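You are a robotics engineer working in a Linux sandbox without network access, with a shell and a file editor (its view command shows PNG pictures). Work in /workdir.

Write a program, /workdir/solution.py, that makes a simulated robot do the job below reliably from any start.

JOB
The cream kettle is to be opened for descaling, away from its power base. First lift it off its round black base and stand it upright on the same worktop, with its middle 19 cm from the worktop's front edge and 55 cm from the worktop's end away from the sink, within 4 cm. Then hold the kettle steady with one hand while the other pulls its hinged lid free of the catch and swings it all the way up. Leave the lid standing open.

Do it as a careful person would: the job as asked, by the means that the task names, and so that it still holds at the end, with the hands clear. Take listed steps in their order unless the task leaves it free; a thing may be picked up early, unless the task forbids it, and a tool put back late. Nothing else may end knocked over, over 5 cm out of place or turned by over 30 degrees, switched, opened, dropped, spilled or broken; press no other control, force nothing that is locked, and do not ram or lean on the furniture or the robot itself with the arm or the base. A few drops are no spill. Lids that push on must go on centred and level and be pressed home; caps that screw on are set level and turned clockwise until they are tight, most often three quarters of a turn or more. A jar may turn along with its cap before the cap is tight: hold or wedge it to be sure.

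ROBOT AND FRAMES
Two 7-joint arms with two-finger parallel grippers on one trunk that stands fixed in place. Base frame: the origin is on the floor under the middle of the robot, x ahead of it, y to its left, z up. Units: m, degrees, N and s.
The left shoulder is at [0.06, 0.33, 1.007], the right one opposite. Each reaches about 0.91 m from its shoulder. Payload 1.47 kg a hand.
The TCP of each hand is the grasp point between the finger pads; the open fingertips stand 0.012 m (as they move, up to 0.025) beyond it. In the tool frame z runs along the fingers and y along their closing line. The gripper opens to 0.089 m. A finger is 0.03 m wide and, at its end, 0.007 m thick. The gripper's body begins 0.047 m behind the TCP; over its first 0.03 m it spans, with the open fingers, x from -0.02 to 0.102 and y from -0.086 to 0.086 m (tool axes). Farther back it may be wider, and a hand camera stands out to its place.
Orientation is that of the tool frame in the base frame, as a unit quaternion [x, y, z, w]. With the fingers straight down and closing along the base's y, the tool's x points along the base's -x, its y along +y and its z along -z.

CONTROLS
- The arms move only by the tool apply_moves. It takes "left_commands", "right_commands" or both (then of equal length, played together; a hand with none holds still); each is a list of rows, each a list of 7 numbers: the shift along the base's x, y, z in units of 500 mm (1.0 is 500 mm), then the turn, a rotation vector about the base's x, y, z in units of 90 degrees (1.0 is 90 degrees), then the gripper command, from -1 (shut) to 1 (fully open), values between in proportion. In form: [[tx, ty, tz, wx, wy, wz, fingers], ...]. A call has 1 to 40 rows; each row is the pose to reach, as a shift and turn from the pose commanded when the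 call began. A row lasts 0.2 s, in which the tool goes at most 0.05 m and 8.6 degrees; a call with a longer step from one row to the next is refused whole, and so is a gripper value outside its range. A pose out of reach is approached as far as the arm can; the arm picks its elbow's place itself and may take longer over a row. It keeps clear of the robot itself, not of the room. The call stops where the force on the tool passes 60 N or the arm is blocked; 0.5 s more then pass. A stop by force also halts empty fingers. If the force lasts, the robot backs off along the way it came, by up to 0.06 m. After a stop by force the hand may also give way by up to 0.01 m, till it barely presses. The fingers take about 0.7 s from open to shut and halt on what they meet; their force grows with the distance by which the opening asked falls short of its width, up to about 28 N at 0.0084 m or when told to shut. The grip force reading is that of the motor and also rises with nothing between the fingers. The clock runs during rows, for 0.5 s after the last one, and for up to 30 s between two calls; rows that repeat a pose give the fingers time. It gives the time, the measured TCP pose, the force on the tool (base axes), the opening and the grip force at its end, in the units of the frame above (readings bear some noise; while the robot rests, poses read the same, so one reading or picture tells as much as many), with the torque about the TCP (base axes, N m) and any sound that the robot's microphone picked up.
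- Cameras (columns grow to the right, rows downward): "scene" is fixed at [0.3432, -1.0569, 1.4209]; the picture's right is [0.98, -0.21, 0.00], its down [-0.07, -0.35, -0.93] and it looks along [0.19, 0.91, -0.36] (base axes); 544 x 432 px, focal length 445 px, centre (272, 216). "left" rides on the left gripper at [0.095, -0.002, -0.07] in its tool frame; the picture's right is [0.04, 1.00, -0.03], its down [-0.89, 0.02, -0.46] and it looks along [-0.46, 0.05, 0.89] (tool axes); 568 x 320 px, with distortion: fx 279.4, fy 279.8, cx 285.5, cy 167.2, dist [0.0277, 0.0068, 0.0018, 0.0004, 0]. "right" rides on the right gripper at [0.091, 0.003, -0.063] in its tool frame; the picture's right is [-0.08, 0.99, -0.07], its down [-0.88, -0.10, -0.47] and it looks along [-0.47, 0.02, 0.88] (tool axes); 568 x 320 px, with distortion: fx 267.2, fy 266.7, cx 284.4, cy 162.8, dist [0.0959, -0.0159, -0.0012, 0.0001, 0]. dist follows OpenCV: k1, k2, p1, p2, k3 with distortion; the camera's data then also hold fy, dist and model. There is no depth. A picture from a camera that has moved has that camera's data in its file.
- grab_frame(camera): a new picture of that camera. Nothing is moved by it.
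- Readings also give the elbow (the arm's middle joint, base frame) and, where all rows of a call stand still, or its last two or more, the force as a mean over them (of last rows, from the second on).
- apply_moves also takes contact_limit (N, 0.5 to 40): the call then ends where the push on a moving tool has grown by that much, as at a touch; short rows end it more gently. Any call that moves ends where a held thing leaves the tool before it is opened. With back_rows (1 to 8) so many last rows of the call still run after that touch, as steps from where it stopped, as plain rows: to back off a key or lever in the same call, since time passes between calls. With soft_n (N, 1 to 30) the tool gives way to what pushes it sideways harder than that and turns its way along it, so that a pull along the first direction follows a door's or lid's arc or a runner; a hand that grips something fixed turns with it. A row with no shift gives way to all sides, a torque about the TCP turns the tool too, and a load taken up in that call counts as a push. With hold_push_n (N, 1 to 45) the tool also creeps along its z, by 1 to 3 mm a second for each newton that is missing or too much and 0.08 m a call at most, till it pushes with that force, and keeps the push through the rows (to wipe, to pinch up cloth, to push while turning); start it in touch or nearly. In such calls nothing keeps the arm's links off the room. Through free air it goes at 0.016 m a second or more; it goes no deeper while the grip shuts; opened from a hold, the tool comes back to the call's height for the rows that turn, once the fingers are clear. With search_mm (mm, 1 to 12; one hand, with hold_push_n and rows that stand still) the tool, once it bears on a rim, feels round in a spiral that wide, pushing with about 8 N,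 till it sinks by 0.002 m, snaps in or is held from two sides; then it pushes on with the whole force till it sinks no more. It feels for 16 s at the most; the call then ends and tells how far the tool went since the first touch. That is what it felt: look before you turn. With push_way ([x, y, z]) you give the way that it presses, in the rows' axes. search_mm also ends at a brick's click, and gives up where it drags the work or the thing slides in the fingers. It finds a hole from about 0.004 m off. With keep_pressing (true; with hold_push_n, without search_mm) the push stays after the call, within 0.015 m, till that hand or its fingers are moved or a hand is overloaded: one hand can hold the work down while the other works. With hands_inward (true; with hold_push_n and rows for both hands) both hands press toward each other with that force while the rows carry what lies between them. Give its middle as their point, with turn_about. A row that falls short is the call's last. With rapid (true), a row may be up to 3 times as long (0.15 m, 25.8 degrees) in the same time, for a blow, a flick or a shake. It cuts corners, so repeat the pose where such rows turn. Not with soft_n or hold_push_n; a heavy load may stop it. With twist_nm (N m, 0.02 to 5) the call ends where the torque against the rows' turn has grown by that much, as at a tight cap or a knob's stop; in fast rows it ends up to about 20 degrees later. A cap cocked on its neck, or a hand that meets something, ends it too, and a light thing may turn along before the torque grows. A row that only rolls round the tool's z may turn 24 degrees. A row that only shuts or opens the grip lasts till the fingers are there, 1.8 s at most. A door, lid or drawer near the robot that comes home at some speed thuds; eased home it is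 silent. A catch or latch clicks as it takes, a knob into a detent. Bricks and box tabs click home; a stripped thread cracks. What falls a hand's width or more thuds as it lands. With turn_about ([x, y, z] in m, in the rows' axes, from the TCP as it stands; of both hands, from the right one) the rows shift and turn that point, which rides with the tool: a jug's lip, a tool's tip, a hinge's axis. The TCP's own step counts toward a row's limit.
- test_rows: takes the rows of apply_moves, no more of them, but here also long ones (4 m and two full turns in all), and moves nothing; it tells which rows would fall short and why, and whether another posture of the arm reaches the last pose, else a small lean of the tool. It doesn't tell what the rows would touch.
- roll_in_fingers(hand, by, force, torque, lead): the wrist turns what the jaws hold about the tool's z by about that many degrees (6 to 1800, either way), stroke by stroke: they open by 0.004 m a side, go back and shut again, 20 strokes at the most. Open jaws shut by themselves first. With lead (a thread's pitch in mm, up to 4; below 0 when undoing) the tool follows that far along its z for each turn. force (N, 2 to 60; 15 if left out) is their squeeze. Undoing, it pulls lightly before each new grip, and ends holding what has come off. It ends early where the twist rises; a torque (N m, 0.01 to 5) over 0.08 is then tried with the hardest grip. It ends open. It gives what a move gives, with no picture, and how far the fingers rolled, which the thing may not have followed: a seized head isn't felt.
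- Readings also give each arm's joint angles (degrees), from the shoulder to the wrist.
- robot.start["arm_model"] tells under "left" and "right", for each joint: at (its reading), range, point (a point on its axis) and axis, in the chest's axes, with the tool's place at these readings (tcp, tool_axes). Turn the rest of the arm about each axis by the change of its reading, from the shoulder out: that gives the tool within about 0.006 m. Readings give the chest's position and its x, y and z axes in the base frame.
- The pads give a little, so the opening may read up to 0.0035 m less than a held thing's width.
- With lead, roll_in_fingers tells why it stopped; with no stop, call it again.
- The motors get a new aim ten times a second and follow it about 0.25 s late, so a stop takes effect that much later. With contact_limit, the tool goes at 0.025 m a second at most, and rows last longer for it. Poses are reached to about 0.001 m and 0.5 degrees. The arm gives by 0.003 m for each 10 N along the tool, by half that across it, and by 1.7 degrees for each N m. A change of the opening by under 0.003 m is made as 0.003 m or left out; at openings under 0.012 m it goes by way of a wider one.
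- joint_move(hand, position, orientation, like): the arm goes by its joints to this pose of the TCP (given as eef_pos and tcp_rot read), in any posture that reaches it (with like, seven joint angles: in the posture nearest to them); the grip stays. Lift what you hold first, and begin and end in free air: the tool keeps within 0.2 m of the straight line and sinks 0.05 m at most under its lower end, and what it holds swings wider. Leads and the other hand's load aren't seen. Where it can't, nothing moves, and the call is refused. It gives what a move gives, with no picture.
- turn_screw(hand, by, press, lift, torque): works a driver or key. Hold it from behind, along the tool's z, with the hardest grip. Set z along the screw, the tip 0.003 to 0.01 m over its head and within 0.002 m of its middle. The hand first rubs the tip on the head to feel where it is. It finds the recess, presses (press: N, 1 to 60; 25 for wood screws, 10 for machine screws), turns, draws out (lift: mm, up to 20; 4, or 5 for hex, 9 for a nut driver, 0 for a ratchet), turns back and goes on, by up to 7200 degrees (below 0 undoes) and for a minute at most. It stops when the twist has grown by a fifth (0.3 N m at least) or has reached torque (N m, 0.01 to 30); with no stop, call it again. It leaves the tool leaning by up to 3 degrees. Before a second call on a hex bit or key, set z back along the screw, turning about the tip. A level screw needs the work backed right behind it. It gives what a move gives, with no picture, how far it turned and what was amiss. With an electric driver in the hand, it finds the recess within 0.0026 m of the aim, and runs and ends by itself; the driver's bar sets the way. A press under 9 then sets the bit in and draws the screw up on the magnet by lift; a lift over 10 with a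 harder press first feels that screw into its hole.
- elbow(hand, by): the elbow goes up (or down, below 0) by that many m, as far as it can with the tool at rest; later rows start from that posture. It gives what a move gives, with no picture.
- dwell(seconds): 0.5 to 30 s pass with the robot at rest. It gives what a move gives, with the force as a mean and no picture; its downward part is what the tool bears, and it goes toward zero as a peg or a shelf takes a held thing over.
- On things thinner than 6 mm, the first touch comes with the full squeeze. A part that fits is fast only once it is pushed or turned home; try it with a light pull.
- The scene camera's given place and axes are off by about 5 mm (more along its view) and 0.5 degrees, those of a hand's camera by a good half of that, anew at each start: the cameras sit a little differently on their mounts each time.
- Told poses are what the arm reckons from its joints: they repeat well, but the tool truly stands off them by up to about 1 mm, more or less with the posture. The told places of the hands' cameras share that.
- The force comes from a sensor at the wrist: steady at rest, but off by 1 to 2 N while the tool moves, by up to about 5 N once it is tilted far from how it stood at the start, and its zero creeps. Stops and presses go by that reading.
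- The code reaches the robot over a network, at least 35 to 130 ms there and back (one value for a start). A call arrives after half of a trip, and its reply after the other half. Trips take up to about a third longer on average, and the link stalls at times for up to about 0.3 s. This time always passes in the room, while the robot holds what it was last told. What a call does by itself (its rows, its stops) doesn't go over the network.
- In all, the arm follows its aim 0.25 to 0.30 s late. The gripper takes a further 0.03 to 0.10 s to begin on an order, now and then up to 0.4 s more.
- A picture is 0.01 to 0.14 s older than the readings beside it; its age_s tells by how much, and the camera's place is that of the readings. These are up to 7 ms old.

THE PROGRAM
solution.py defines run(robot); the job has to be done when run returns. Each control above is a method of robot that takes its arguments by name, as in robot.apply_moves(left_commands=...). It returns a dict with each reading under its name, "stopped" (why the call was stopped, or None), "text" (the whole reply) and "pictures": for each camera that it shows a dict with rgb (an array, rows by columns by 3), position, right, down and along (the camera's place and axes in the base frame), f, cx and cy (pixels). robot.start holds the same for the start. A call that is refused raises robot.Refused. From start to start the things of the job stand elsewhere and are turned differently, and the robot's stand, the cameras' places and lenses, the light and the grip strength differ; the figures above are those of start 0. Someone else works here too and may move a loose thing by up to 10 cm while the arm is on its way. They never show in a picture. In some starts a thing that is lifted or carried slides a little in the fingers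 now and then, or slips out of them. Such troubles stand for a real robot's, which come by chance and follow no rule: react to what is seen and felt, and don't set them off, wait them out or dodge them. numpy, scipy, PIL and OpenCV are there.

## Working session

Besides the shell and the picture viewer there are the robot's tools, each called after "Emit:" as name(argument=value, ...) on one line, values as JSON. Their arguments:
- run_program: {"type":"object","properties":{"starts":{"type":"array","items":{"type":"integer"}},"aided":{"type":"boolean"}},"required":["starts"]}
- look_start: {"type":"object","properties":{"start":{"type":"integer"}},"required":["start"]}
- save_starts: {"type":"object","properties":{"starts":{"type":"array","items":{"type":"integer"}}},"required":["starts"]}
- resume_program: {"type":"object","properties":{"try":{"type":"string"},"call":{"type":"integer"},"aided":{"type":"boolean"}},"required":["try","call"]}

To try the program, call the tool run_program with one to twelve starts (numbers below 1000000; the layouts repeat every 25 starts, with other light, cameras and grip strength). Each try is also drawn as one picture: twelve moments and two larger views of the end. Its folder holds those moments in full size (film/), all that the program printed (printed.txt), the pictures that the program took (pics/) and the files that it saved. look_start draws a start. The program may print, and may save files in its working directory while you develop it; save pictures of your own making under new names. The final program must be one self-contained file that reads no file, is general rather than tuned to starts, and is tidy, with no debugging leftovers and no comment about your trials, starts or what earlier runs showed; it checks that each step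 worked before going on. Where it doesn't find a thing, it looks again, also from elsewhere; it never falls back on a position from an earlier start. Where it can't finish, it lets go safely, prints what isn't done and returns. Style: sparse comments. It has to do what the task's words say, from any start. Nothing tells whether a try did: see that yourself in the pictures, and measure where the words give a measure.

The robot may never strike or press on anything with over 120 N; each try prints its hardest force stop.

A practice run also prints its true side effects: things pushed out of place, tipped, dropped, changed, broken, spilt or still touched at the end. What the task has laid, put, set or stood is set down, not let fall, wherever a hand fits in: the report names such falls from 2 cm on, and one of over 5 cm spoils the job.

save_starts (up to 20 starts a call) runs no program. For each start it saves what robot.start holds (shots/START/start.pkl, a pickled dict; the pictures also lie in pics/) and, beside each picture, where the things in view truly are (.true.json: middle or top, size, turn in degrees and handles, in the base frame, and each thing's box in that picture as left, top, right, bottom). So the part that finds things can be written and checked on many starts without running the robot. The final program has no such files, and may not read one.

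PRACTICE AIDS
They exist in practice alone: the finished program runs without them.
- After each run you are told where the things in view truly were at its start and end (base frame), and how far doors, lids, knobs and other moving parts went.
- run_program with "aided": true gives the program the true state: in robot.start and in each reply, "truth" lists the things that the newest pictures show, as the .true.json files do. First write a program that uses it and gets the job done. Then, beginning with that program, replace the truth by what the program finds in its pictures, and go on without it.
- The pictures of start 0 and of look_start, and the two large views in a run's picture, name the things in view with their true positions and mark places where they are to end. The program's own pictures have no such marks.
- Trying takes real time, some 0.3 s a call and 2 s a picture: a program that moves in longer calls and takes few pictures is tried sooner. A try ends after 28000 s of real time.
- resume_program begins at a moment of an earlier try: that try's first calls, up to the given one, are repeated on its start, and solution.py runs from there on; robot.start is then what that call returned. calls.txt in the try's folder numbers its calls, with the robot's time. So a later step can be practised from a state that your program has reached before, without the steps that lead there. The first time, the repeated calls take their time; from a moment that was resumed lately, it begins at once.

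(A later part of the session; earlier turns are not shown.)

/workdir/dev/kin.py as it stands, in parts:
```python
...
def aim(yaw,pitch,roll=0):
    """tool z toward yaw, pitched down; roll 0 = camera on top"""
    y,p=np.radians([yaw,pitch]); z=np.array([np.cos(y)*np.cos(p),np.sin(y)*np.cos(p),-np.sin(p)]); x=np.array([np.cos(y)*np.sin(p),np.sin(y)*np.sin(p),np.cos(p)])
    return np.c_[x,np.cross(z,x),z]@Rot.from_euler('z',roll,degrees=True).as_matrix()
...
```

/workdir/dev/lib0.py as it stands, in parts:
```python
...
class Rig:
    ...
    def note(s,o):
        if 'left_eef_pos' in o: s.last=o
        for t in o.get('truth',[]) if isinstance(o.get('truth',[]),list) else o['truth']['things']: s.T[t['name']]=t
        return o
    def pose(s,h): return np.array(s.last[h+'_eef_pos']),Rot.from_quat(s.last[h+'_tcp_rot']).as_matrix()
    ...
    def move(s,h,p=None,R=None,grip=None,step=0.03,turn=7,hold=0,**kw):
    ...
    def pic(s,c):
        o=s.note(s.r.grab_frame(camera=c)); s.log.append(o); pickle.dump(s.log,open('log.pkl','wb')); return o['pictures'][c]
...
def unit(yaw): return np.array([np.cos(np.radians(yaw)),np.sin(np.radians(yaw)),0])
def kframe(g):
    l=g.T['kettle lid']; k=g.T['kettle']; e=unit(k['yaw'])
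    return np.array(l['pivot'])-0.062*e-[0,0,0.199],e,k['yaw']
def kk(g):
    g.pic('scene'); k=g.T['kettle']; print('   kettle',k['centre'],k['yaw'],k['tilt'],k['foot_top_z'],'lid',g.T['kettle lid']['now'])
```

Emit:
run_program(starts=[25,26,27,28,29,32,33,34,35,37,38,39], aided=true)

```text
start 25: the program ran to its end; ended at 87 s after 63 calls; force stops 0; side effects: none; picture: runs/012_start25/film.png
truly, at the start (base frame, m): kettle middle [0.686, -0.264, 1.02], turned -73.0 degrees; right worktop top [0.644, -0.116, 0.906], turned -93.0 degrees; kettle lid middle [0.679, -0.237, 1.121], turned to -0.0 degrees (shut 0.0, open 82.0)
truly, at the end (base frame, m): kettle middle [0.531, 0.049, 1.004], turned -108.0 degrees; right worktop top [0.644, -0.116, 0.906], turned -93.0 degrees; kettle lid middle [0.525, 0.028, 1.162], turned to 82.0 degrees (shut 0.0, open 82.0); kettle switch middle [0.432, 0.056, 0.928], turned to 0.0 degrees (shut 0.0, open 14.0); mug middle [0.511, -0.197, 0.953], turned 134.0 degrees; mug middle [0.528, -0.323, 0.953], turned 20.0 degrees; kettle base middle [0.678, -0.234, 0.917], turned -74.0 degrees; top drawer middle [0.578, -0.168, 0.783], slid to 0.0 (shut 0.0, open 0.475)
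truly, parts that move: kettle lid turns from 0 (shut) to 82 (open) degrees: -0 at the start, -0 to 82 on the way, 82 at the end; kettle switch turns from 0 (shut) to 14 (open) degrees: 0 at the start, 0 to 0 on the way, 0 at the end; top drawer slides from 0 (shut) to 475 (open) mm: 0 at the start, 0 to 0 on the way, 0 at the end; second drawer slides from 0 (shut) to 475 (open) mm: 0 at the start, 0 to 0 on the way, 0 at the end
up 21.9 z 1.0777 [0.4, 0.9, -13.9] [-1.54, -0.36, -0.05] 0.0248 28.0
gap -11.0
 | 0.0252 2 1 0.035 | 0.0252 2 1 0.036 | 0.0248 1 3 0.031STOP 40.0 [0.0, 1.0, -8.6] row 17 (right hand): the force on the tool change
[2.2, 5.0, 2.3, 2.1, 1.1, 3.7, 3.9, 6.8, 7.9, 8.6]
   kettle [0.531, 0.049, 1.004] -108.0 0 [0.906, 1.102] lid 82.0

start 26: the program ran to its end; ended at 84 s after 63 calls; force stops 0; side effects: none; picture: runs/012_start26/film.png
truly, at the start (base frame, m): kettle middle [0.693, -0.181, 1.029], turned -95.0 degrees; right worktop top [0.636, -0.048, 0.915], turned -89.0 degrees; kettle lid middle [0.696, -0.153, 1.13], turned to -0.0 degrees (shut 0.0, open 82.0); mug middle [0.382, -0.149, 0.962], turned 93.0 degrees; mug middle [0.472, -0.293, 0.962], turned 28.0 degrees
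truly, at the end (base frame, m): kettle middle [0.518, 0.106, 1.013], turned -110.0 degrees; right worktop top [0.636, -0.048, 0.915], turned -89.0 degrees; kettle lid middle [0.511, 0.085, 1.171], turned to 82.0 degrees (shut 0.0, open 82.0); kettle switch middle [0.419, 0.116, 0.937], turned to 0.0 degrees (shut 0.0, open 14.0); mug middle [0.382, -0.149, 0.962], turned 93.0 degrees; mug middle [0.472, -0.293, 0.962], turned 28.0 degrees; kettle base middle [0.694, -0.147, 0.926], turned -99.0 degrees; top drawer middle [0.574, -0.106, 0.792], slid to 0.0 (shut 0.0, open 0.475)
truly, parts that move: kettle lid turns from 0 (shut) to 82 (open) degrees: -0 at the start, -0 to 82 on the way, 82 at the end; kettle switch turns from 0 (shut) to 14 (open) degrees: 0 at the start, 0 to 0 on the way, 0 at the end; top drawer slides from 0 (shut) to 475 (open) mm: 0 at the start, 0 to 0 on the way, 0 at the end; second drawer slides from 0 (shut) to 475 (open) mm: 0 at the start, 0 to 0 on the way, 0 at the end
up 20.9 z 1.0855 [-1.0, 0.4, -11.5] [-1.28, -0.03, -0.05] 0.0249 25.0
gap 57.0
 | 0.0293 3 4 0.023 | 0.0293 4 4 0.024 | 0.0281 2 6 0.018STOP 39.1 [-0.8, 0.6, -9.6] row 16 (right hand): the force on the tool change
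[3.1, 6.1, 8.3, 9.9, 12.3, 5.8, 3.4, 1.1, 2.2, 1.5]
   kettle [0.518, 0.106, 1.013] -110.0 0 [0.915, 1.111] lid 82.0

start 27: the program ran to its end; ended at 86 s after 63 calls; force stops 0; side effects: none; picture: runs/012_start27/film.png
truly, at the start (base frame, m): kettle middle [0.686, -0.254, 1.017], turned -92.0 degrees; right worktop top [0.639, -0.127, 0.904], turned -93.0 degrees; kettle lid middle [0.688, -0.226, 1.118], turned to -0.0 degrees (shut 0.0, open 82.0); mug middle [0.463, -0.182, 0.951], turned 72.0 degrees
truly, at the end (base frame, m): kettle middle [0.535, 0.033, 1.001], turned -113.0 degrees; right worktop top [0.639, -0.127, 0.904], turned -93.0 degrees; kettle lid middle [0.527, 0.013, 1.16], turned to 81.9 degrees (shut 0.0, open 82.0); kettle switch middle [0.437, 0.05, 0.925], turned to 0.0 degrees (shut 0.0, open 14.0); mug middle [0.463, -0.182, 0.951], turned 72.0 degrees; mug middle [0.504, -0.319, 0.951], turned 73.0 degrees; kettle base middle [0.692, -0.224, 0.915], turned -87.0 degrees; top drawer middle [0.573, -0.18, 0.78], slid to 0.0 (shut 0.0, open 0.475)
truly, parts that move: kettle lid turns from 0 (shut) to 82 (open) degrees: -0 at the start, -0 to 82 on the way, 81.9 at the end; kettle switch turns from 0 (shut) to 14 (open) degrees: 0 at the start, 0 to 0 on the way, 0 at the end; top drawer slides from 0 (shut) to 475 (open) mm: 0 at the start, 0 to 0 on the way, 0 at the end; second drawer slides from 0 (shut) to 475 (open) mm: 0 at the start, 0 to 0 on the way, 0 at the end
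up 20.2 z 1.0721 [-0.2, 0.6, -14.0] [-1.49, -0.05, -0.06] 0.0252 23.7
gap 33.0
 | 0.0264 3 3 0.031 | 0.0272 1 5 0.018 | 0.0272 1 5 0.018STOP 37.9 [-1.0, 0.1, -8.2] row 15 (right hand): the force on the tool change
[1.8, 4.6, 6.3, 3.7, 2.1, 1.6, 3.5, 4.0, 3.9, 4.5]
   kettle [0.535, 0.033, 1.001] -113.0 0 [0.903, 1.099] lid 81.9

start 28: the program ran to its end; ended at 86 s after 63 calls; force stops 0; side effects: none; picture: runs/012_start28/film.png
truly, at the start (base frame, m): kettle middle [0.671, -0.197, 1.025], turned -85.0 degrees; right worktop top [0.625, -0.057, 0.911], turned -89.0 degrees; kettle lid middle [0.669, -0.169, 1.125], turned to -0.0 degrees (shut 0.0, open 82.0)
truly, at the end (base frame, m): kettle middle [0.493, 0.105, 1.009], turned -104.0 degrees; right worktop top [0.625, -0.057, 0.911], turned -89.0 degrees; kettle lid middle [0.488, 0.084, 1.167], turned to 81.9 degrees (shut 0.0, open 82.0); kettle switch middle [0.394, 0.105, 0.933], turned to 0.0 degrees (shut 0.0, open 14.0); mug middle [0.484, -0.144, 0.958], turned 84.0 degrees; mug middle [0.497, -0.296, 0.958], turned 62.0 degrees; kettle base middle [0.67, -0.161, 0.922], turned -84.0 degrees; top drawer middle [0.563, -0.114, 0.787], slid to 0.0 (shut 0.0, open 0.475)
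truly, parts that move: kettle lid turns from 0 (shut) to 82 (open) degrees: -0 at the start, -0 to 82 on the way, 81.9 at the end; kettle switch turns from 0 (shut) to 14 (open) degrees: 0 at the start, 0 to 0 on the way, 0 at the end; top drawer slides from 0 (shut) to 475 (open) mm: 0 at the start, 0 to 0 on the way, 0 at the end; second drawer slides from 0 (shut) to 475 (open) mm: 0 at the start, 0 to 0 on the way, 0 at the end
up 20.7 z 1.0787 [-0.1, 0.3, -13.5] [-1.51, -0.08, -0.01] 0.0252 26.0
gap 15.0
 | 0.0252 2 1 0.037 | 0.0252 2 1 0.039 | 0.0255 2 1 0.035STOP 39.9 [0.6, 0.7, -9.1] row 17 (right hand): the force on the tool change
[3.6, 6.1, 7.6, 8.6, 11.5, 5.9, 6.4, 3.3, 4.9, 4.9]
   kettle [0.493, 0.105, 1.009] -104.0 0 [0.911, 1.106] lid 81.9

start 29: the program ran to its end; ended at 86 s after 63 calls; force stops 0; side effects: none; picture: runs/012_start29/film.png
truly, at the start (base frame, m): kettle middle [0.705, -0.162, 1.022], turned -84.0 degrees; right worktop top [0.62, -0.026, 0.908], turned -83.0 degrees; kettle lid middle [0.703, -0.134, 1.123], turned to -0.0 degrees (shut 0.0, open 82.0); mug middle [0.473, -0.123, 0.955], turned 61.0 degrees; mug middle [0.476, -0.283, 0.955], turned 106.0 degrees
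truly, at the end (base frame, m): kettle middle [0.482, 0.115, 1.006], turned -102.0 degrees; right worktop top [0.62, -0.026, 0.908], turned -83.0 degrees; kettle lid middle [0.478, 0.093, 1.164], turned to 82.0 degrees (shut 0.0, open 82.0); kettle switch middle [0.383, 0.111, 0.93], turned to 0.0 degrees (shut 0.0, open 14.0); mug middle [0.473, -0.123, 0.955], turned 61.0 degrees; mug middle [0.476, -0.283, 0.955], turned 106.0 degrees; kettle base middle [0.698, -0.135, 0.919], turned -95.0 degrees
truly, parts that move: kettle lid turns from 0 (shut) to 82 (open) degrees: -0 at the start, -0 to 82 on the way, 82 at the end; tap spout turns from 0 (shut) to 60 (open) degrees: 0 at the start, 0 to 0 on the way, 0 at the end; kettle switch turns from 0 (shut) to 14 (open) degrees: 0 at the start, 0 to 0 on the way, 0 at the end
up 21.7 z 1.0805 [-0.4, -0.3, -13.7] [-1.44, -0.23, 0.01] 0.0245 27.9
gap 34.0
 | 0.0245 1 2 0.035 | 0.0245 1 2 0.035 | 0.0248 0 4 0.029STOP 39.7 [-0.6, -0.3, -8.5] row 17 (right hand): the force on the tool change
[3.1, 5.6, 9.2, 9.9, 10.0, 3.9, 1.0, 2.8, 2.7, 3.0]
   kettle [0.482, 0.115, 1.006] -102.0 0 [0.908, 1.104] lid 82.0

start 32: the program ran to its end; ended at 86 s after 63 calls; force stops 0; side effects: none; picture: runs/012_start32/film.png
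truly, at the start (base frame, m): kettle middle [0.726, -0.164, 1.019], turned -85.0 degrees; right worktop top [0.657, -0.032, 0.905], turned -83.0 degrees; kettle lid middle [0.724, -0.136, 1.119], turned to -0.0 degrees (shut 0.0, open 82.0); mug middle [0.444, -0.185, 0.952], turned 135.0 degrees; mug middle [0.435, -0.33, 0.952], turned 91.0 degrees
truly, at the end (base frame, m): kettle middle [0.514, 0.113, 1.003], turned -100.0 degrees; right worktop top [0.657, -0.032, 0.905], turned -83.0 degrees; kettle lid middle [0.51, 0.091, 1.161], turned to 82.0 degrees (shut 0.0, open 82.0); kettle switch middle [0.415, 0.106, 0.927], turned to 0.0 degrees (shut 0.0, open 14.0); mug middle [0.444, -0.185, 0.952], turned 135.0 degrees; mug middle [0.435, -0.33, 0.952], turned 91.0 degrees; kettle base middle [0.721, -0.131, 0.916], turned -76.0 degrees
truly, parts that move: kettle lid turns from 0 (shut) to 82 (open) degrees: -0 at the start, -0 to 82 on the way, 82 at the end; kettle switch turns from 0 (shut) to 14 (open) degrees: 0 at the start, 0 to 0 on the way, 0 at the end
up 21.2 z 1.0764 [1.1, -0.8, -10.7] [-1.19, 0.1, 0.09] 0.0249 27.7
gap 82.0
 | 0.0249 0 1 0.038 | 0.0249 0 1 0.036 | 0.0249 1 1 0.037STOP 39.0 [0.7, -0.7, -5.5] row 17 (right hand): the force on the tool change
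[1.3, 2.5, 1.6, 1.3, 1.1, 1.0, 1.8, 2.4, 3.7, 4.2]
   kettle [0.514, 0.113, 1.003] -100.0 0 [0.905, 1.101] lid 82.0

start 33: the program ran to its end; ended at 93 s after 63 calls; force stops 0; side effects: none; picture: runs/012_start33/film.png
truly, at the start (base frame, m): kettle middle [0.709, -0.212, 1.03], turned -66.0 degrees; right worktop top [0.633, -0.066, 0.916], turned -91.0 degrees; kettle lid middle [0.698, -0.186, 1.13], turned to -0.0 degrees (shut 0.0, open 82.0); mug middle [0.436, -0.207, 0.963], turned 89.0 degrees
truly, at the end (base frame, m): kettle middle [0.511, 0.096, 1.014], turned -108.0 degrees; right worktop top [0.633, -0.066, 0.916], turned -91.0 degrees; kettle lid middle [0.504, 0.075, 1.172], turned to 81.9 degrees (shut 0.0, open 82.0); kettle switch middle [0.411, 0.102, 0.938], turned to 0.0 degrees (shut 0.0, open 14.0); mug middle [0.436, -0.207, 0.963], turned 89.0 degrees; top drawer middle [0.569, -0.121, 0.792], slid to 0.0 (shut 0.0, open 0.475); kettle base middle [0.694, -0.178, 0.927], turned -74.0 degrees
truly, parts that move: kettle lid turns from 0 (shut) to 82 (open) degrees: -0 at the start, -0 to 82 on the way, 81.9 at the end; kettle switch turns from 0 (shut) to 14 (open) degrees: 0 at the start, 0 to 0 on the way, 0 at the end; top drawer slides from 0 (shut) to 475 (open) mm: 0 at the start, 0 to 0 on the way, 0 at the end; second drawer slides from 0 (shut) to 475 (open) mm: 0 at the start, 0 to 0 on the way, 0 at the end
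up 24.3 z 1.0882 [0.2, -0.2, -12.6] [-1.31, -0.5, 0.01] 0.0249 28.3
gap 59.0
 | 0.0279 -2 3 0.025 | 0.0279 -2 3 0.027 | 0.0279 -1 4 0.025STOP 43.7 [-1.0, 0.4, -8.0] row 17 (right hand): the force on the tool change
[2.2, 5.8, 8.0, 9.4, 5.2, 1.9, 0.8, 0.8, 1.9, 1.9]
   kettle [0.511, 0.096, 1.014] -108.0 0 [0.916, 1.111] lid 81.9

start 34: the program ran to its end; ended at 89 s after 63 calls; force stops 0; side effects: none; picture: runs/012_start34/film.png
truly, at the start (base frame, m): kettle middle [0.672, -0.231, 1.021], turned -73.0 degrees; right worktop top [0.61, -0.092, 0.907], turned -95.0 degrees; kettle lid middle [0.664, -0.204, 1.122], turned to -0.0 degrees (shut 0.0, open 82.0); mug middle [0.386, -0.147, 0.955], turned 131.0 degrees; mug middle [0.409, -0.305, 0.955], turned -7.0 degrees
truly, at the end (base frame, m): kettle middle [0.504, 0.078, 1.005], turned -106.0 degrees; right worktop top [0.61, -0.092, 0.907], turned -95.0 degrees; kettle lid middle [0.499, 0.057, 1.163], turned to 81.8 degrees (shut 0.0, open 82.0); kettle switch middle [0.405, 0.082, 0.929], turned to 0.0 degrees (shut 0.0, open 14.0); mug middle [0.386, -0.147, 0.955], turned 131.0 degrees; mug middle [0.409, -0.305, 0.955], turned -7.0 degrees; kettle base middle [0.662, -0.199, 0.919], turned -82.0 degrees; top drawer middle [0.542, -0.142, 0.784], slid to 0.0 (shut 0.0, open 0.475)
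truly, parts that move: kettle lid turns from 0 (shut) to 82 (open) degrees: -0 at the start, -0 to 82 on the way, 81.8 at the end; kettle switch turns from 0 (shut) to 14 (open) degrees: 0 at the start, 0 to 0 on the way, 0 at the end; top drawer slides from 0 (shut) to 475 (open) mm: 0 at the start, 0 to 0 on the way, 0 at the end; second drawer slides from 0 (shut) to 475 (open) mm: 0 at the start, 0 to 0 on the way, 0 at the end
up 21.9 z 1.0816 [-0.8, 0.3, -9.5] [-0.33, -0.33, 0.07] 0.0337 5.7
gap 51.0
 | 0.026 -3 5 0.021 | 0.026 -1 5 0.024 | 0.026 -2 5 0.025STOP 40.7 [0.1, 0.8, -9.9] row 15 (right hand): the force on the tool change
[3.8, 6.5, 8.7, 9.8, 12.1, 8.8, 8.9, 5.4, 4.6, 4.9]
   kettle [0.504, 0.078, 1.005] -106.0 0 [0.907, 1.103] lid 81.8

start 35: the program ran to its end; ended at 85 s after 63 calls; force stops 0; side effects: none; picture: runs/012_start35/film.png
truly, at the start (base frame, m): kettle middle [0.72, -0.235, 1.025], turned -84.0 degrees; right worktop top [0.678, -0.091, 0.911], turned -90.0 degrees; kettle lid middle [0.718, -0.207, 1.126], turned to -0.0 degrees (shut 0.0, open 82.0); mug middle [0.435, -0.148, 0.958], turned 145.0 degrees; mug middle [0.464, -0.316, 0.958], turned 37.0 degrees
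truly, at the end (base frame, m): kettle middle [0.552, 0.072, 1.009], turned -105.0 degrees; right worktop top [0.678, -0.091, 0.911], turned -90.0 degrees; kettle lid middle [0.547, 0.051, 1.167], turned to 81.9 degrees (shut 0.0, open 82.0); mug middle [0.435, -0.148, 0.958], turned 145.0 degrees; kettle switch middle [0.452, 0.074, 0.933], turned to 0.0 degrees (shut 0.0, open 14.0); mug middle [0.464, -0.316, 0.958], turned 37.0 degrees; kettle base middle [0.717, -0.205, 0.922], turned -72.0 degrees; top drawer middle [0.615, -0.147, 0.788], slid to 0.0 (shut 0.0, open 0.475)
truly, parts that move: kettle lid turns from 0 (shut) to 82 (open) degrees: -0 at the start, -0 to 82 on the way, 81.9 at the end; kettle switch turns from 0 (shut) to 14 (open) degrees: 0 at the start, 0 to 0 on the way, 0 at the end; top drawer slides from 0 (shut) to 475 (open) mm: 0 at the start, 0 to 0 on the way, 0 at the end; second drawer slides from 0 (shut) to 475 (open) mm: 0 at the start, 0 to 0 on the way, 0 at the end
up 21.6 z 1.083 [0.6, -0.2, -14.1] [-1.44, -0.09, 0.04] 0.0255 27.6
gap 52.0
 | 0.0255 2 1 0.037 | 0.0255 2 1 0.035 | 0.0255 2 1 0.035STOP 39.7 [0.6, 0.5, -9.7] row 17 (right hand): the force on the tool change
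[4.0, 4.9, 7.8, 8.2, 10.7, 5.5, 5.0, 3.3, 3.5, 3.6]
   kettle [0.552, 0.072, 1.009] -105.0 0 [0.911, 1.107] lid 81.9

start 37: the program ran to its end; ended at 87 s after 63 calls; force stops 0; side effects: none; picture: runs/012_start37/film.png
truly, at the start (base frame, m): kettle middle [0.695, -0.157, 1.028], turned -69.0 degrees; right worktop top [0.619, -0.025, 0.914], turned -85.0 degrees; kettle lid middle [0.685, -0.131, 1.129], turned to -0.0 degrees (shut 0.0, open 82.0); mug middle [0.425, -0.186, 0.962], turned 61.0 degrees
truly, at the end (base frame, m): kettle middle [0.48, 0.121, 1.012], turned -101.0 degrees; right worktop top [0.619, -0.025, 0.914], turned -85.0 degrees; kettle lid middle [0.476, 0.099, 1.171], turned to 82.0 degrees (shut 0.0, open 82.0); kettle switch middle [0.38, 0.115, 0.936], turned to 0.0 degrees (shut 0.0, open 14.0); mug middle [0.425, -0.186, 0.962], turned 61.0 degrees; kettle base middle [0.68, -0.132, 0.926], turned -81.0 degrees
truly, parts that move: kettle lid turns from 0 (shut) to 82 (open) degrees: -0 at the start, -0 to 82 on the way, 82 at the end; kettle switch turns from 0 (shut) to 14 (open) degrees: 0 at the start, 0 to 0 on the way, 0 at the end
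up 21.2 z 1.0839 [0.9, 0.6, -13.0] [-1.2, -0.39, -0.05] 0.0304 27.2
gap 42.0
 | 0.0308 3 4 0.028 | 0.0308 2 6 0.017 | 0.0308 3 6 0.018STOP 39.8 [-0.3, 0.8, -8.7] row 17 (right hand): the force on the tool change
[2.7, 1.4, 2.6, 2.3, 1.3, 2.5, 2.4, 3.7, 5.9, 5.3]
   kettle [0.48, 0.121, 1.012] -101.0 0 [0.914, 1.11] lid 82.0

start 38: the program ran to its end; ended at 85 s after 63 calls; force stops 0; side effects: none; picture: runs/012_start38/film.png
truly, at the start (base frame, m): kettle middle [0.654, -0.242, 1.014], turned -102.0 degrees; right worktop top [0.616, -0.093, 0.9], turned -93.0 degrees; kettle lid middle [0.66, -0.215, 1.115], turned to -0.0 degrees (shut 0.0, open 82.0); mug middle [0.403, -0.27, 0.948], turned 50.0 degrees
truly, at the end (base frame, m): kettle middle [0.499, 0.068, 0.998], turned -110.0 degrees; right worktop top [0.616, -0.093, 0.9], turned -93.0 degrees; kettle lid middle [0.492, 0.048, 1.157], turned to 82.0 degrees (shut 0.0, open 82.0); kettle switch middle [0.4, 0.079, 0.922], turned to 0.0 degrees (shut 0.0, open 14.0); mug middle [0.403, -0.27, 0.948], turned 50.0 degrees; mug middle [0.48, -0.371, 0.948], turned 2.0 degrees; kettle base middle [0.663, -0.215, 0.912], turned -110.0 degrees
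truly, parts that move: kettle lid turns from 0 (shut) to 82 (open) degrees: -0 at the start, -0 to 82 on the way, 82 at the end; kettle switch turns from 0 (shut) to 14 (open) degrees: 0 at the start, 0 to 0 on the way, 0 at the end; second drawer slides from 0 (shut) to 475 (open) mm: 0 at the start, 0 to 0 on the way, 0 at the end
up 20.8 z 1.0697 [0.1, -0.4, -12.9] [-1.29, 0.28, 0.03] 0.026 22.1
gap 53.0
 | 0.026 2 2 0.032 | 0.026 2 1 0.035 | 0.0263 2 2 0.031STOP 39.1 [0.0, 0.7, -9.3] row 16 (right hand): the force on the tool change
[1.3, 0.6, 0.5, 0.9, 0.7, 1.2, 2.0, 1.8, 2.6, 2.5]
   kettle [0.499, 0.068, 0.998] -110.0 0 [0.9, 1.096] lid 82.0

start 39: the program ran to its end; ended at 91 s after 63 calls; force stops 0; side effects: none; picture: runs/012_start39/film.png
truly, at the start (base frame, m): kettle middle [0.671, -0.146, 1.017], turned -105.0 degrees; right worktop top [0.611, -0.001, 0.904], turned -86.0 degrees; kettle lid middle [0.679, -0.119, 1.118], turned to -0.0 degrees (shut 0.0, open 82.0); mug middle [0.387, -0.214, 0.951], turned 119.0 degrees; mug middle [0.472, -0.295, 0.951], turned 57.0 degrees
truly, at the end (base frame, m): kettle middle [0.469, 0.15, 1.001], turned -101.0 degrees; right worktop top [0.611, -0.001, 0.904], turned -86.0 degrees; kettle lid middle [0.475, 0.177, 1.105], turned to 2.9 degrees (shut 0.0, open 82.0); kettle switch middle [0.37, 0.144, 0.925], turned to 0.0 degrees (shut 0.0, open 14.0); mug middle [0.387, -0.214, 0.951], turned 119.0 degrees; mug middle [0.472, -0.295, 0.951], turned 57.0 degrees; top drawer middle [0.551, -0.061, 0.78], slid to 0.0 (shut 0.0, open 0.475); kettle base middle [0.681, -0.118, 0.915], turned -99.0 degrees
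truly, parts that move: kettle lid turns from 0 (shut) to 82 (open) degrees: -0 at the start, -0 to 46.8 on the way, 2.9 at the end; kettle switch turns from 0 (shut) to 14 (open) degrees: 0 at the start, 0 to 0 on the way, 0 at the end; second drawer slides from 0 (shut) to 475 (open) mm: 0 at the start, 0 to 0 on the way, 0 at the end; top drawer slides from 0 (shut) to 475 (open) mm: 0 at the start, 0 to 0 on the way, 0 at the end
up 23.3 z 1.0733 [-0.6, 0.0, -12.5] [-1.26, 0.31, 0.03] 0.0304 26.9
gap 81.0
 | 0.0304 1 5 0.02 | 0.0304 2 5 0.021 | 0.0304 2 6 0.018STOP 42.2 [-0.8, 0.3, -7.3] row 16 (right hand): the force on the tool change
STOP 75.5 [-1.3, 0.3, -0.4] row 10 (left hand): the held thing left the tool;
[1.8, 5.0, 7.0, 7.5, 10.4, 21.1, 11.1, 1.4, 1.5, 1.4]
   kettle [0.469, 0.15, 1.001] -101.0 0 [0.903, 1.099] lid 2.9
```

```bash
cd /workdir && sed -n 30,70p runs/012_start39/calls.txt | cut -c1-170; python3 - <<'E'
import pickle
L=pickle.load(open('runs/012_start39/log.pkl','rb'))
for o in L:
    for t in o['truth']:
        if t['name']=='kettle': print(list(o['pictures']),t['centre'],t['yaw'],t['tilt'],t['foot_top_z'])
E
ls runs/012_start39/film
```

```text
30 47.2 s grab_frame
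31 47.4 s grab_frame
32 48.9 s apply_moves
33 49.0 s grab_frame
34 52.9 s apply_moves
35 54.8 s apply_moves
36 56.1 s apply_moves
37 56.2 s grab_frame
38 57.5 s apply_moves
39 57.7 s grab_frame
40 60.7 s apply_moves
41 62.6 s apply_moves
42 63.5 s apply_moves
43 64.4 s apply_moves
44 65.5 s apply_moves
45 66.3 s apply_moves
46 67.4 s apply_moves
47 70.2 s apply_moves
48 72.9 s apply_moves
49 75.5 s apply_moves
50 77.2 s apply_moves
51 78.3 s apply_moves
52 78.4 s grab_frame
53 80.3 s apply_moves
54 82.6 s apply_moves
55 82.7 s grab_frame
56 84.4 s apply_moves
57 86.0 s apply_moves
58 86.2 s grab_frame
59 89.5 s apply_moves
60 89.6 s grab_frame
61 91.1 s apply_moves
62 91.3 s grab_frame
63 91.4 s grab_frame
['left'] [0.671, -0.146, 1.017] -105.0 0 [0.919, 1.115]
['right'] [0.671, -0.146, 1.017] -105.0 0 [0.919, 1.115]
['scene'] [0.671, -0.146, 1.017] -105.0 0 [0.919, 1.115]
['right'] [0.671, -0.146, 1.017] -105.0 0 [0.919, 1.115]
['right'] [0.671, -0.146, 1.017] -105.0 0 [0.919, 1.115]
['left'] [0.671, -0.146, 1.017] -105.0 0 [0.919, 1.115]
['right'] [0.671, -0.146, 1.017] -105.0 0 [0.919, 1.115]
['left'] [0.671, -0.146, 1.017] -105.0 0 [0.919, 1.115]
['left'] [0.666, -0.149, 1.031] -105.0 4 [0.924, 1.138]
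['left'] [0.611, -0.064, 1.032] -104.0 5 [0.924, 1.14]
['left'] [0.541, 0.044, 1.034] -102.0 5 [0.925, 1.143]
['left'] [0.472, 0.146, 1.032] -102.0 6 [0.922, 1.142]
['right'] [0.474, 0.148, 1.001] -104.0 0 [0.903, 1.099]
['left'] [0.474, 0.148, 1.001] -104.0 0 [0.903, 1.099]
['scene'] [0.474, 0.148, 1.001] -104.0 0 [0.903, 1.099]
['right'] [0.474, 0.148, 1.001] -104.0 0 [0.903, 1.099]
['left'] [0.474, 0.149, 1.001] -104.0 0 [0.903, 1.099]
['left'] [0.474, 0.149, 1.001] -104.0 0 [0.903, 1.099]
['scene'] [0.469, 0.149, 1.002] -101.0 0 [0.903, 1.1]
['left'] [0.469, 0.149, 1.002] -101.0 0 [0.903, 1.1]
['right'] [0.469, 0.15, 1.001] -101.0 0 [0.903, 1.099]
['left'] [0.469, 0.15, 1.001] -101.0 0 [0.903, 1.099]
['right'] [0.469, 0.15, 1.001] -101.0 0 [0.903, 1.099]
['scene'] [0.469, 0.15, 1.001] -101.0 0 [0.903, 1.099]
00_0s.png
01_6s.png
02_11s.png
03_23s.png
04_38s.png
05_47s.png
06_53s.png
07_66s.png
08_78s.png
09_84s.png
10_89s.png
11_91s.png
```

View /workdir/runs/012_start39/film.png

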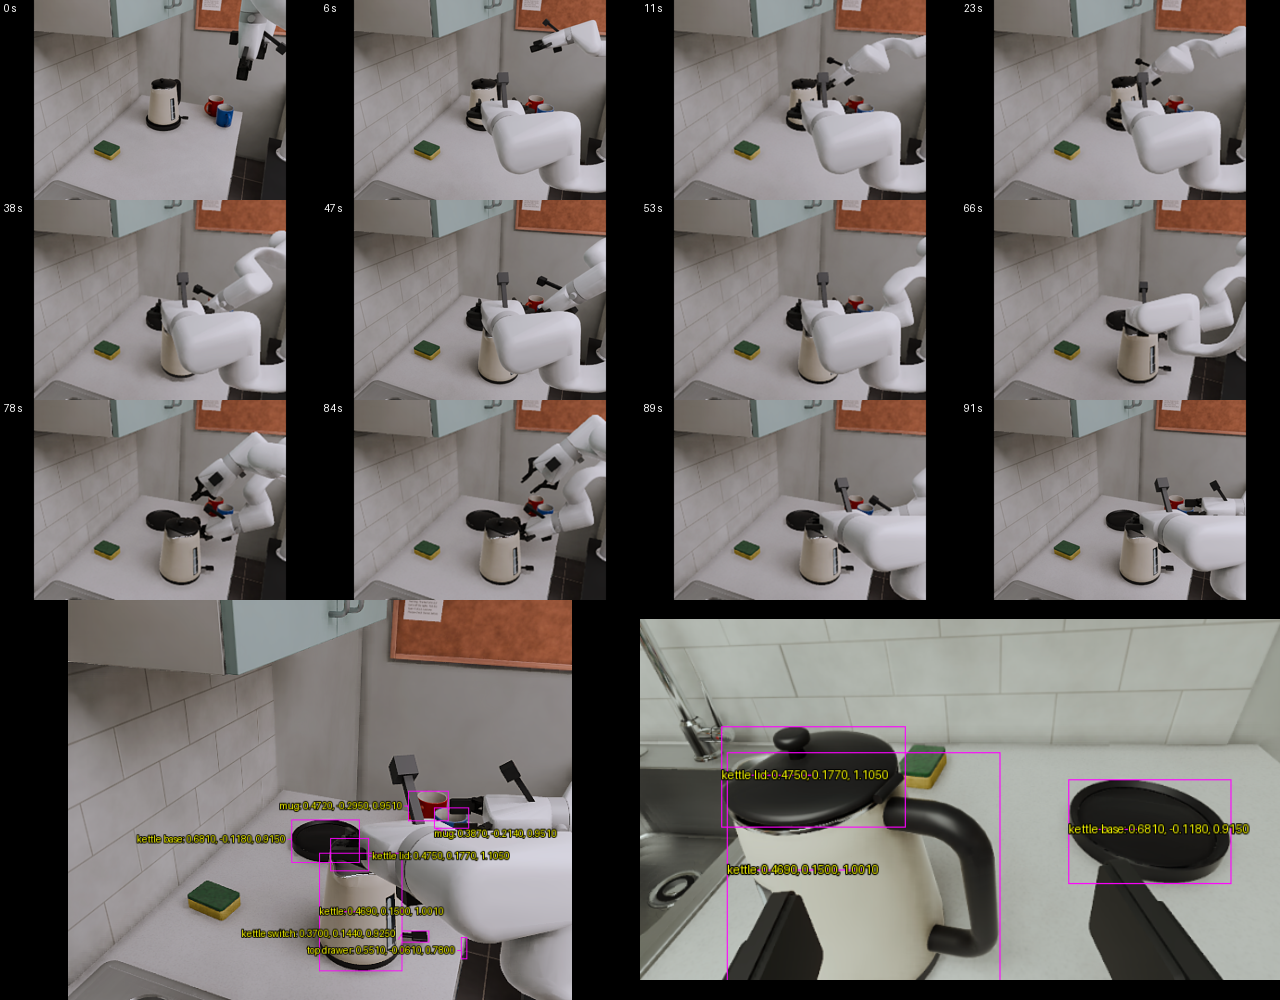

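```bash
cd /workdir && cat > dev/m4.py <<'E'
def run(robot):
    g=Rig(robot); g.pic('scene'); g.pic('left'); c,e,yaw=kframe(g); t=unit(yaw-90); piv=c+0.062*e+0.199*Z
    p0,R0=g.pose('left'); B=np.c_[e,t,Z]; tot=0
    for a in [1.5,1.5,1.5,1.5,4]+[6]*12:
        p,_=g.pose('left'); n=int(np.ceil(a/2)); tot+=a
        o=g.note(robot.apply_moves(left_commands=[[0,0,0,*(-t*a*k/n/90).tolist(),-1] for k in range(1,n+1)],turn_about=(piv-p).tolist()))
        p,R=g.pose('left'); w=Rot.from_matrix(R@R0.T); g.pic('scene')
        print(tot,(w.as_rotvec(degrees=True)@B).round(1),'dev',((p-piv-w.apply(p0-piv))@B*1000).round(1),'F',(o['left_ft_force']@B).round(1),(o['right_ft_force']@B).round(1),o['left_opening'],np.round(o['left_joint angles']).astype(int),g.T['kettle lid']['now'],g.T['kettle']['tilt'],[l for l in o['text'].split('\n') if 'sound' in l or 'heard' in l])
        if o['stopped']: print(o['stopped']); break
E
cat dev/kin.py dev/lib0.py dev/m4.py > solution.py
```

```text
(no output)
```

Emit:
resume_program(try="012_start39", call=41, aided=true)

```text
start 39: the program ran to its end; ended at 86 s after 36 calls; force stops 0; side effects: kettle lid is still touched; kettle is still touched; picture: runs/013_start39/film.png
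truly, at the start (base frame, m): kettle middle [0.671, -0.146, 1.017], turned -105.0 degrees; right worktop top [0.611, -0.001, 0.904], turned -86.0 degrees; kettle lid middle [0.679, -0.119, 1.118], turned to -0.0 degrees (shut 0.0, open 82.0); mug middle [0.387, -0.214, 0.951], turned 119.0 degrees; mug middle [0.472, -0.295, 0.951], turned 57.0 degrees
truly, at the end (base frame, m): kettle middle [0.47, 0.149, 1.002], turned -101.0 degrees; right worktop top [0.611, -0.001, 0.904], turned -86.0 degrees; kettle lid middle [0.468, 0.131, 1.159], turned to 76.3 degrees (shut 0.0, open 82.0); kettle switch middle [0.37, 0.145, 0.927], turned to 0.0 degrees (shut 0.0, open 14.0); top drawer middle [0.551, -0.061, 0.78], slid to 0.0 (shut 0.0, open 0.475); mug middle [0.387, -0.214, 0.951], turned 119.0 degrees; kettle base middle [0.681, -0.118, 0.915], turned -99.0 degrees; mug middle [0.472, -0.295, 0.951], turned 57.0 degrees; sponge middle [0.79, 0.214, 0.92]; second drawer middle [0.551, -0.061, 0.635], slid to 0.0 (shut 0.0, open 0.475)
truly, parts that move: kettle lid turns from 0 (shut) to 82 (open) degrees: -0 at the start, -0 to 76.3 on the way, 76.3 at the end; kettle switch turns from 0 (shut) to 14 (open) degrees: 0 at the start, 0 to 0 on the way, 0 at the end; top drawer slides from 0 (shut) to 475 (open) mm: 0 at the start, 0 to 0 on the way, 0 at the end; second drawer slides from 0 (shut) to 475 (open) mm: 0 at the start, 0 to 0 on the way, 0 at the end
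1.5 [-0.2 -1.1 -0. ] dev [ 0.7 -0.4 -0.9] F [2.  0.9 0.7] [0.5 0.4 0.7] 0.0237 [ 14 -30 -16 136  61  57 -95] 0.0 0 []
3.0 [-0.5 -2.4  0. ] dev [ 0.9 -0.4 -1.9] F [ 2.1  1.2 -3.1] [-0.8 -0.   0.4] 0.0237 [ 14 -30 -15 136  60  56 -94] 0.1 1 []
4.5 [-0.3 -4.1 -0.3] dev [ 1.1 -0.7 -2.1] F [ 3.   0.7 -5.8] [-2.4  0.1  0.5] 0.0237 [ 14 -30 -14 135  59  56 -94] 0.1 2 []
6.0 [-0.5 -5.6 -0. ] dev [ 0.9 -0.5 -2.5] F [ 2.6  0.6 -6.3] [-2.3  0.3  0.3] 0.0237 [ 14 -30 -13 135  58  56 -93] 0.1 2 []
10.0 [-0.5 -9.5  0.2] dev [ 1.1 -0.5 -3.9] F [ 2.7 -0.  -9.6] [-1.4  1.   0.1] 0.0237 [ 13 -31 -11 134  54  54 -90] 0.1 3 []
16.0 [ -0.7 -15.9   0.3] dev [ 0.   0.2 -5.1] F [  1.9   0.1 -14.4] [-1.4  1.2  3.8] 0.0237 [ 11 -32  -7 133  48  53 -87] 0.1 5 []
22.0 [ -0.5 -21.8   0.1] dev [-1.3  0.  -6.4] F [  0.9   0.2 -17.5] [-0.6  0.6  6.8] 0.0237 [ 10 -32  -3 132  43  52 -84] 0.1 6 []
28.0 [ -0.9 -27.6   0.1] dev [-2.7  0.3 -7.3] F [ -0.6   1.1 -20.2] [ 0.8 -0.5  9. ] 0.0231 [  8 -32   1 130  37  52 -80] 0.2 7 []
34.0 [  1.1 -34.2  -0. ] dev [ 0.2 -0.6  3.8] F [ 5.4  2.2 -7.7] [-5.4 -1.1  2.6] 0.0237 [  7 -33   5 128  32  51 -78] 31.3 2 []
40.0 [  0.7 -40.3   0.2] dev [0.3 0.2 3.4] F [ 4.4  2.5 -7.7] [-5.  -1.2  2.7] 0.0237 [  5 -34   9 126  26  52 -74] 37.0 2 []
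46.0 [  0.5 -45.9  -0.3] dev [0.7 0.4 3.2] F [ 4.   2.4 -8.2] [-4.1 -0.6  1.6] 0.0237 [  3 -33  13 125  21  52 -72] 42.6 2 []
52.0 [  0.4 -51.5  -0.2] dev [1.  0.9 3. ] F [ 3.2  2.3 -7.5] [-3.8 -1.1  0.4] 0.0237 [  1 -33  17 123  15  53 -69] 48.2 2 []
58.0 [  0.3 -57.5  -0.5] dev [1.4 1.  2.9] F [ 2.7  1.6 -8. ] [-2.2 -0.4  1.2] 0.0237 [  0 -33  22 121  10  54 -66] 54.2 2 []
64.0 [ -0.1 -63.7  -0.5] dev [0.7 1.1 2.5] F [ 2.1  2.7 -7.3] [-2.4 -0.6  0. ] 0.0237 [ -2 -32  26 120   5  56 -64] 59.8 1 []
70.0 [ -0.3 -69.6  -0.7] dev [0.1 1.1 2.6] F [ 1.9  2.5 -6.1] [-2.4 -0.9 -0.8] 0.0237 [ -6 -32  32 118   0  57 -62] 65.1 1 []
76.0 [ -0.1 -75.7  -0.6] dev [-0.3  1.6  2.7] F [ 1.1  2.2 -2.9] [-1.5 -0.1 -2.6] 0.0237 [ -8 -32  36 117  -5  58 -60] 70.7 1 []
82.0 [  0.  -81.5  -0.6] dev [-0.4  1.1  2.6] F [ 0.   1.7 -3.3] [ 0.5  0.6 -3.3] 0.0231 [-10 -32  41 116  -9  60 -58] 76.3 1 []
```

```bash
cd /workdir && cat > dev/m4.py <<'E'
def run(robot):
    g=Rig(robot); g.show=lambda *a:None
    for de in (-0.45,-0.2,0.1):
        g.pic('scene'); g.pic('left'); c,e,yaw=kframe(g); t=unit(yaw-90); piv=c+0.062*e+0.199*Z
        p0,R0=g.pose('left'); B=np.c_[e,t,Z]; F0=np.array(g.last['left_ft_force']); M0=np.array(g.last['left_moment']); print('dir',de,F0,M0)
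        d=de*e+np.sqrt(1-de*de)*Z
        for k in range(1,12):
            o=g.note(robot.apply_moves(left_commands=[[*(d*0.003*j/2/0.5),0,0,0,-1] for j in (1,2)]))
            p,R=g.pose('left'); g.pic('scene'); F=o['left_ft_force']-F0
            print(3*k,((p-p0)@B*1000).round(1),'F',(F@B).round(1),'tq',round(np.cross(p-piv,F)@t,2),round(np.array(o['left_moment'])@t,2),o['left_opening'],o['right_opening'],round(np.array(o['right_moment'])@t,2),g.T['kettle lid']['now'],g.T['kettle']['tilt'],((g.T['kettle lid']['handles'][0]-p)@R*1000).round(),[l for l in o['text'].split('\n') if 'sound' in l or 'heard' in l or 'click' in l])
            if g.T['kettle lid']['now']>2: break
        g.move('left',p0,R0,step=0.003); g.move('left',grip=0.1,hold=3); g.move('left',p0+0.035*Z,R0); g.move('left',grip=-1,hold=3)
        g.move('left',p0,R0,step=0.002,contact_limit=28); g.move('left',p0+0.035*Z,R0); g.move('left',grip=0.1,hold=3)
        g.pic('scene'); c,e,yaw=kframe(g); print('shut?',g.T['kettle lid']['now'])
        g.move('left',c-0.012*e+0.233*Z-0.012*R0[:,2],R0,step=0.005); g.move('left',grip=-1,hold=3)
E
cat dev/kin.py dev/lib0.py dev/m4.py > solution.py
```

```text
(no output)
```

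Emit:
resume_program(try="012_start39", call=41, aided=true)

```text
start 39: the program ran to its end; ended at 164 s after 102 calls; force stops 0; side effects: kettle lid is still touched; kettle is still touched; picture: runs/014_start39/film.png
truly, at the start (base frame, m): kettle middle [0.671, -0.146, 1.017], turned -105.0 degrees; right worktop top [0.611, -0.001, 0.904], turned -86.0 degrees; kettle lid middle [0.679, -0.119, 1.118], turned to -0.0 degrees (shut 0.0, open 82.0); mug middle [0.387, -0.214, 0.951], turned 119.0 degrees; mug middle [0.472, -0.295, 0.951], turned 57.0 degrees
truly, at the end (base frame, m): kettle middle [0.475, 0.149, 1.002], turned -104.0 degrees; right worktop top [0.611, -0.001, 0.904], turned -86.0 degrees; kettle lid middle [0.483, 0.174, 1.103], turned to 0.0 degrees (shut 0.0, open 82.0); kettle switch middle [0.375, 0.15, 0.927], turned to 0.0 degrees (shut 0.0, open 14.0); top drawer middle [0.551, -0.061, 0.78], slid to 0.0 (shut 0.0, open 0.475); mug middle [0.387, -0.214, 0.951], turned 119.0 degrees; kettle base middle [0.681, -0.118, 0.915], turned -99.0 degrees; mug middle [0.472, -0.295, 0.951], turned 57.0 degrees; sponge middle [0.79, 0.214, 0.92]; second drawer middle [0.551, -0.061, 0.635], slid to 0.0 (shut 0.0, open 0.475)
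truly, parts that move: kettle lid turns from 0 (shut) to 82 (open) degrees: -0 at the start, -0 to 0.2 on the way, 0 at the end; kettle switch turns from 0 (shut) to 14 (open) degrees: 0 at the start, 0 to 0 on the way, 0 at the end; top drawer slides from 0 (shut) to 475 (open) mm: 0 at the start, 0 to 0 on the way, 0 at the end; second drawer slides from 0 (shut) to 475 (open) mm: 0 at the start, 0 to 0 on the way, 0 at the end
 0.57 0.1 2 [-10.  -0.  17.] []
30 [-2.5 -0.2 12.7] F [ 11.2   0.2 -20.5] tq 1.14 -0.23 0.0237 0.0227 0.16 0.1 3 [-10.  -1.  17.] []
33 [-3.1  0.4 14.2] F [ 12.6   0.7 -21.8] tq 1.17 -0.24 0.0237 0.0227 0.15 0.1 3 [-10.  -1.  18.] []
shut? -0.0
dir -0.2 [-1.3 -0.2  3.2] [0.35 0.18 0.03]
3 [0.7 0.1 0.8] F [ 0.9 -0.8 -6.8] tq 0.52 -0.37 0.0237 0.0231 0.45 0.0 2 [-9. -0. 17.] []
6 [ 0.4 -0.1  1.6] F [  3.1  -0.4 -10.6] tq 0.74 -0.42 0.0237 0.0227 0.41 0.1 2 [-8. -1. 17.] []
9 [0.9 0.3 3.7] F [  3.   -1.3 -12.5] tq 0.89 -0.25 0.0237 0.0227 -0.03 0.1 2 [-9. -1. 17.] []
12 [ 0.9 -0.   5.1] F [  5.9  -0.1 -13.1] tq 0.81 -0.55 0.0237 0.0227 0.51 0.1 2 [-9. -0. 18.] []
15 [1.  0.5 7.4] F [  4.   -1.2 -14.8] tq 1.02 -0.25 0.0237 0.0227 -0.22 0.1 3 [-9. -1. 18.] []
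18 [0.9 0.1 9. ] F [  5.7  -0.6 -16.3] tq 1.05 -0.36 0.0237 0.0227 0.05 0.1 3 [-9. -0. 18.] []
21 [ 0.8  0.6 10.9] F [  6.3  -0.7 -18. ] tq 1.16 -0.38 0.0237 0.0227 -0.22 0.1 3 [-9. -1. 18.] []
24 [ 1.1  0.3 13.3] F [  8.1   0.6 -18.7] tq 1.1 -0.65 0.0237 0.0227 0.27 0.1 4 [-10.  -1.  18.] []
27 [ 1.3  0.3 14.8] F [  7.   -0.2 -20.3] tq 1.27 -0.39 0.0237 0.0227 -0.47 0.1 4 [-9. -1. 18.] []
30 [ 0.8  0.5 16.4] F [  7.4  -0.5 -21.7] tq 1.36 -0.35 0.0237 0.0227 -0.62 0.1 4 [-10.  -1.  19.] []
33 [ 0.7  1.  18.2] F [  9.5   0.6 -22.4] tq 1.29 -0.63 0.0237 0.0227 -0.02 0.1 4 [-9. -0. 19.] []
shut? -0.0
dir 0.1 [-1.1 -0.6  2.8] [ 0.32  0.12 -0.04]
3 [ 0.5 -0.2  1. ] F [-0.  -1.3 -5.7] tq 0.47 -0.27 0.0237 0.0227 0.27 0.1 2 [-9. -1. 16.] []
6 [ 1.3 -0.7  3.4] F [  2.   -0.2 -10.3] tq 0.75 -0.56 0.0237 0.0227 0.35 0.0 2 [-9.  0. 17.] []
9 [ 2.3 -0.2  5. ] F [  2.3  -0.7 -12.3] tq 0.88 -0.5 0.0237 0.0227 0.26 0.1 3 [-9. -0. 16.] []
12 [ 2.9 -0.1  6.8] F [  2.1  -0.4 -14.8] tq 1.08 -0.33 0.0237 0.0227 -0.17 0.1 3 [-8. -0. 17.] []
15 [3.7 0.1 8.5] F [  2.8  -0.2 -15.4] tq 1.07 -0.47 0.0237 0.0227 -0.09 0.1 4 [-9. -0. 17.] []
18 [ 4.2  0.1 10.8] F [  3.1   0.8 -16.9] tq 1.16 -0.6 0.0237 0.0227 -0.3 0.1 4 [-9. -1. 17.] []
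21 [ 4.8  0.9 13. ] F [  2.9  -0.6 -18.7] tq 1.29 -0.32 0.0237 0.0227 -0.64 0.1 4 [-9. -0. 18.] []
24 [ 5.3  0.6 15.1] F [  2.9   1.1 -19.7] tq 1.36 -0.49 0.0237 0.0227 -0.68 0.1 5 [-9. -0. 18.] []
27 [ 5.9  0.8 17. ] F [  4.1   0.9 -20.5] tq 1.33 -0.69 0.0237 0.0227 -0.45 0.1 5 [-9. -1. 18.] []
30 [ 6.6  0.9 19.3] F [  2.9   0.  -22.8] tq 1.55 -0.35 0.0237 0.0227 -1.18 0.1 6 [-9.  0. 18.] []
33 [ 6.8  1.1 21.1] F [  3.6  -0.4 -23.9] tq 1.58 -0.37 0.0237 0.0227 -1.19 0.1 6 [-9. -0. 18.] []
shut? -0.0
```

```bash
cd /workdir && cat > dev/m4.py <<'E'
def run(robot):
    g=Rig(robot); g.show=lambda *a:None; g.grip['right']=0.1
    g.pic('scene'); g.pic('left'); c,e,yaw=kframe(g); t=unit(yaw-90); B=np.c_[e,t,Z]
    def br(tag): o=g.last; print(tag,(o['right_ft_force']@B).round(1),(o['right_moment']@B).round(2),o['right_opening'],o['right_eef_pos'])
    R=Rot.from_rotvec(t*5.5,degrees=True).as_matrix()@aim(yaw+105,28); h=c+0.1245*e+0.105*Z-0.005*R[:,2]
    g.move('right',h-0.03*R[:,2],R); g.move('right',h,R,contact_limit=4); g.move('right',grip=-1,hold=3); br('shut')
    g.note(robot.apply_moves(right_commands=[[0,0,-0.001*k/0.5,0,0,0,-1] for k in range(1,9)],contact_limit=8)); br('press'); kk(g)
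    c,e,yaw=kframe(g); t=unit(yaw-90); piv=c+0.062*e+0.199*Z; L=aim(yaw+40,25); p=c-0.012*e+0.233*Z-0.012*L[:,2]
    g.move('left',p-0.06*L[:,2],L); g.move('left',p,L,grip=0.1,contact_limit=4); F0=np.array(g.last['left_ft_force']); g.move('left',grip=-1,hold=3)
    p0,R0=g.pose('left'); d=Z; k=0
    def rep():
        o=g.last; p,R=g.pose('left'); g.pic('scene'); F=o['left_ft_force']-F0; a=lambda p:np.degrees(np.arctan2((p-piv)@Z,-(p-piv)@e))
        print(k,((p-p0)@B*1000).round(),round(a(p)-a(p0),1),'F',(F@B).round(1),'tq',round(np.cross(p-piv,F)@t,2),round(np.array(o['left_moment'])@t,2),(o['right_ft_force']@B).round(),o['right_opening'],round(np.array(o['right_moment'])@t,2),g.T['kettle lid']['now'],g.T['kettle']['tilt'],((g.T['kettle lid']['handles'][0]-p)@R*1000).round())
    for k in range(1,14):
        o=g.note(robot.apply_moves(left_commands=[[*(d*0.003*j/2/0.5),*(-t*0.9*j/2/90),-1] for j in (1,2)])); rep()
        if g.T['kettle lid']['now']>2: print(o['text'][-300:]); break
    for k in range(8):
        p,_=g.pose('left'); F=g.last['left_ft_force']-F0; r=(p-piv)-(p-piv)@t*t; r/=np.linalg.norm(r); s=(F@r*r+F@t*t)*0.0003
        o=g.note(robot.apply_moves(left_commands=[[*(s*j/5/0.5),*(-t*2*j/90),-1] for j in range(1,6)],turn_about=(piv-p).tolist(),contact_limit=5)); rep()
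        if o['stopped']: print(o['stopped']); break
E
cat dev/kin.py dev/lib0.py dev/m4.py > solution.py
```

```text
(no output)
```

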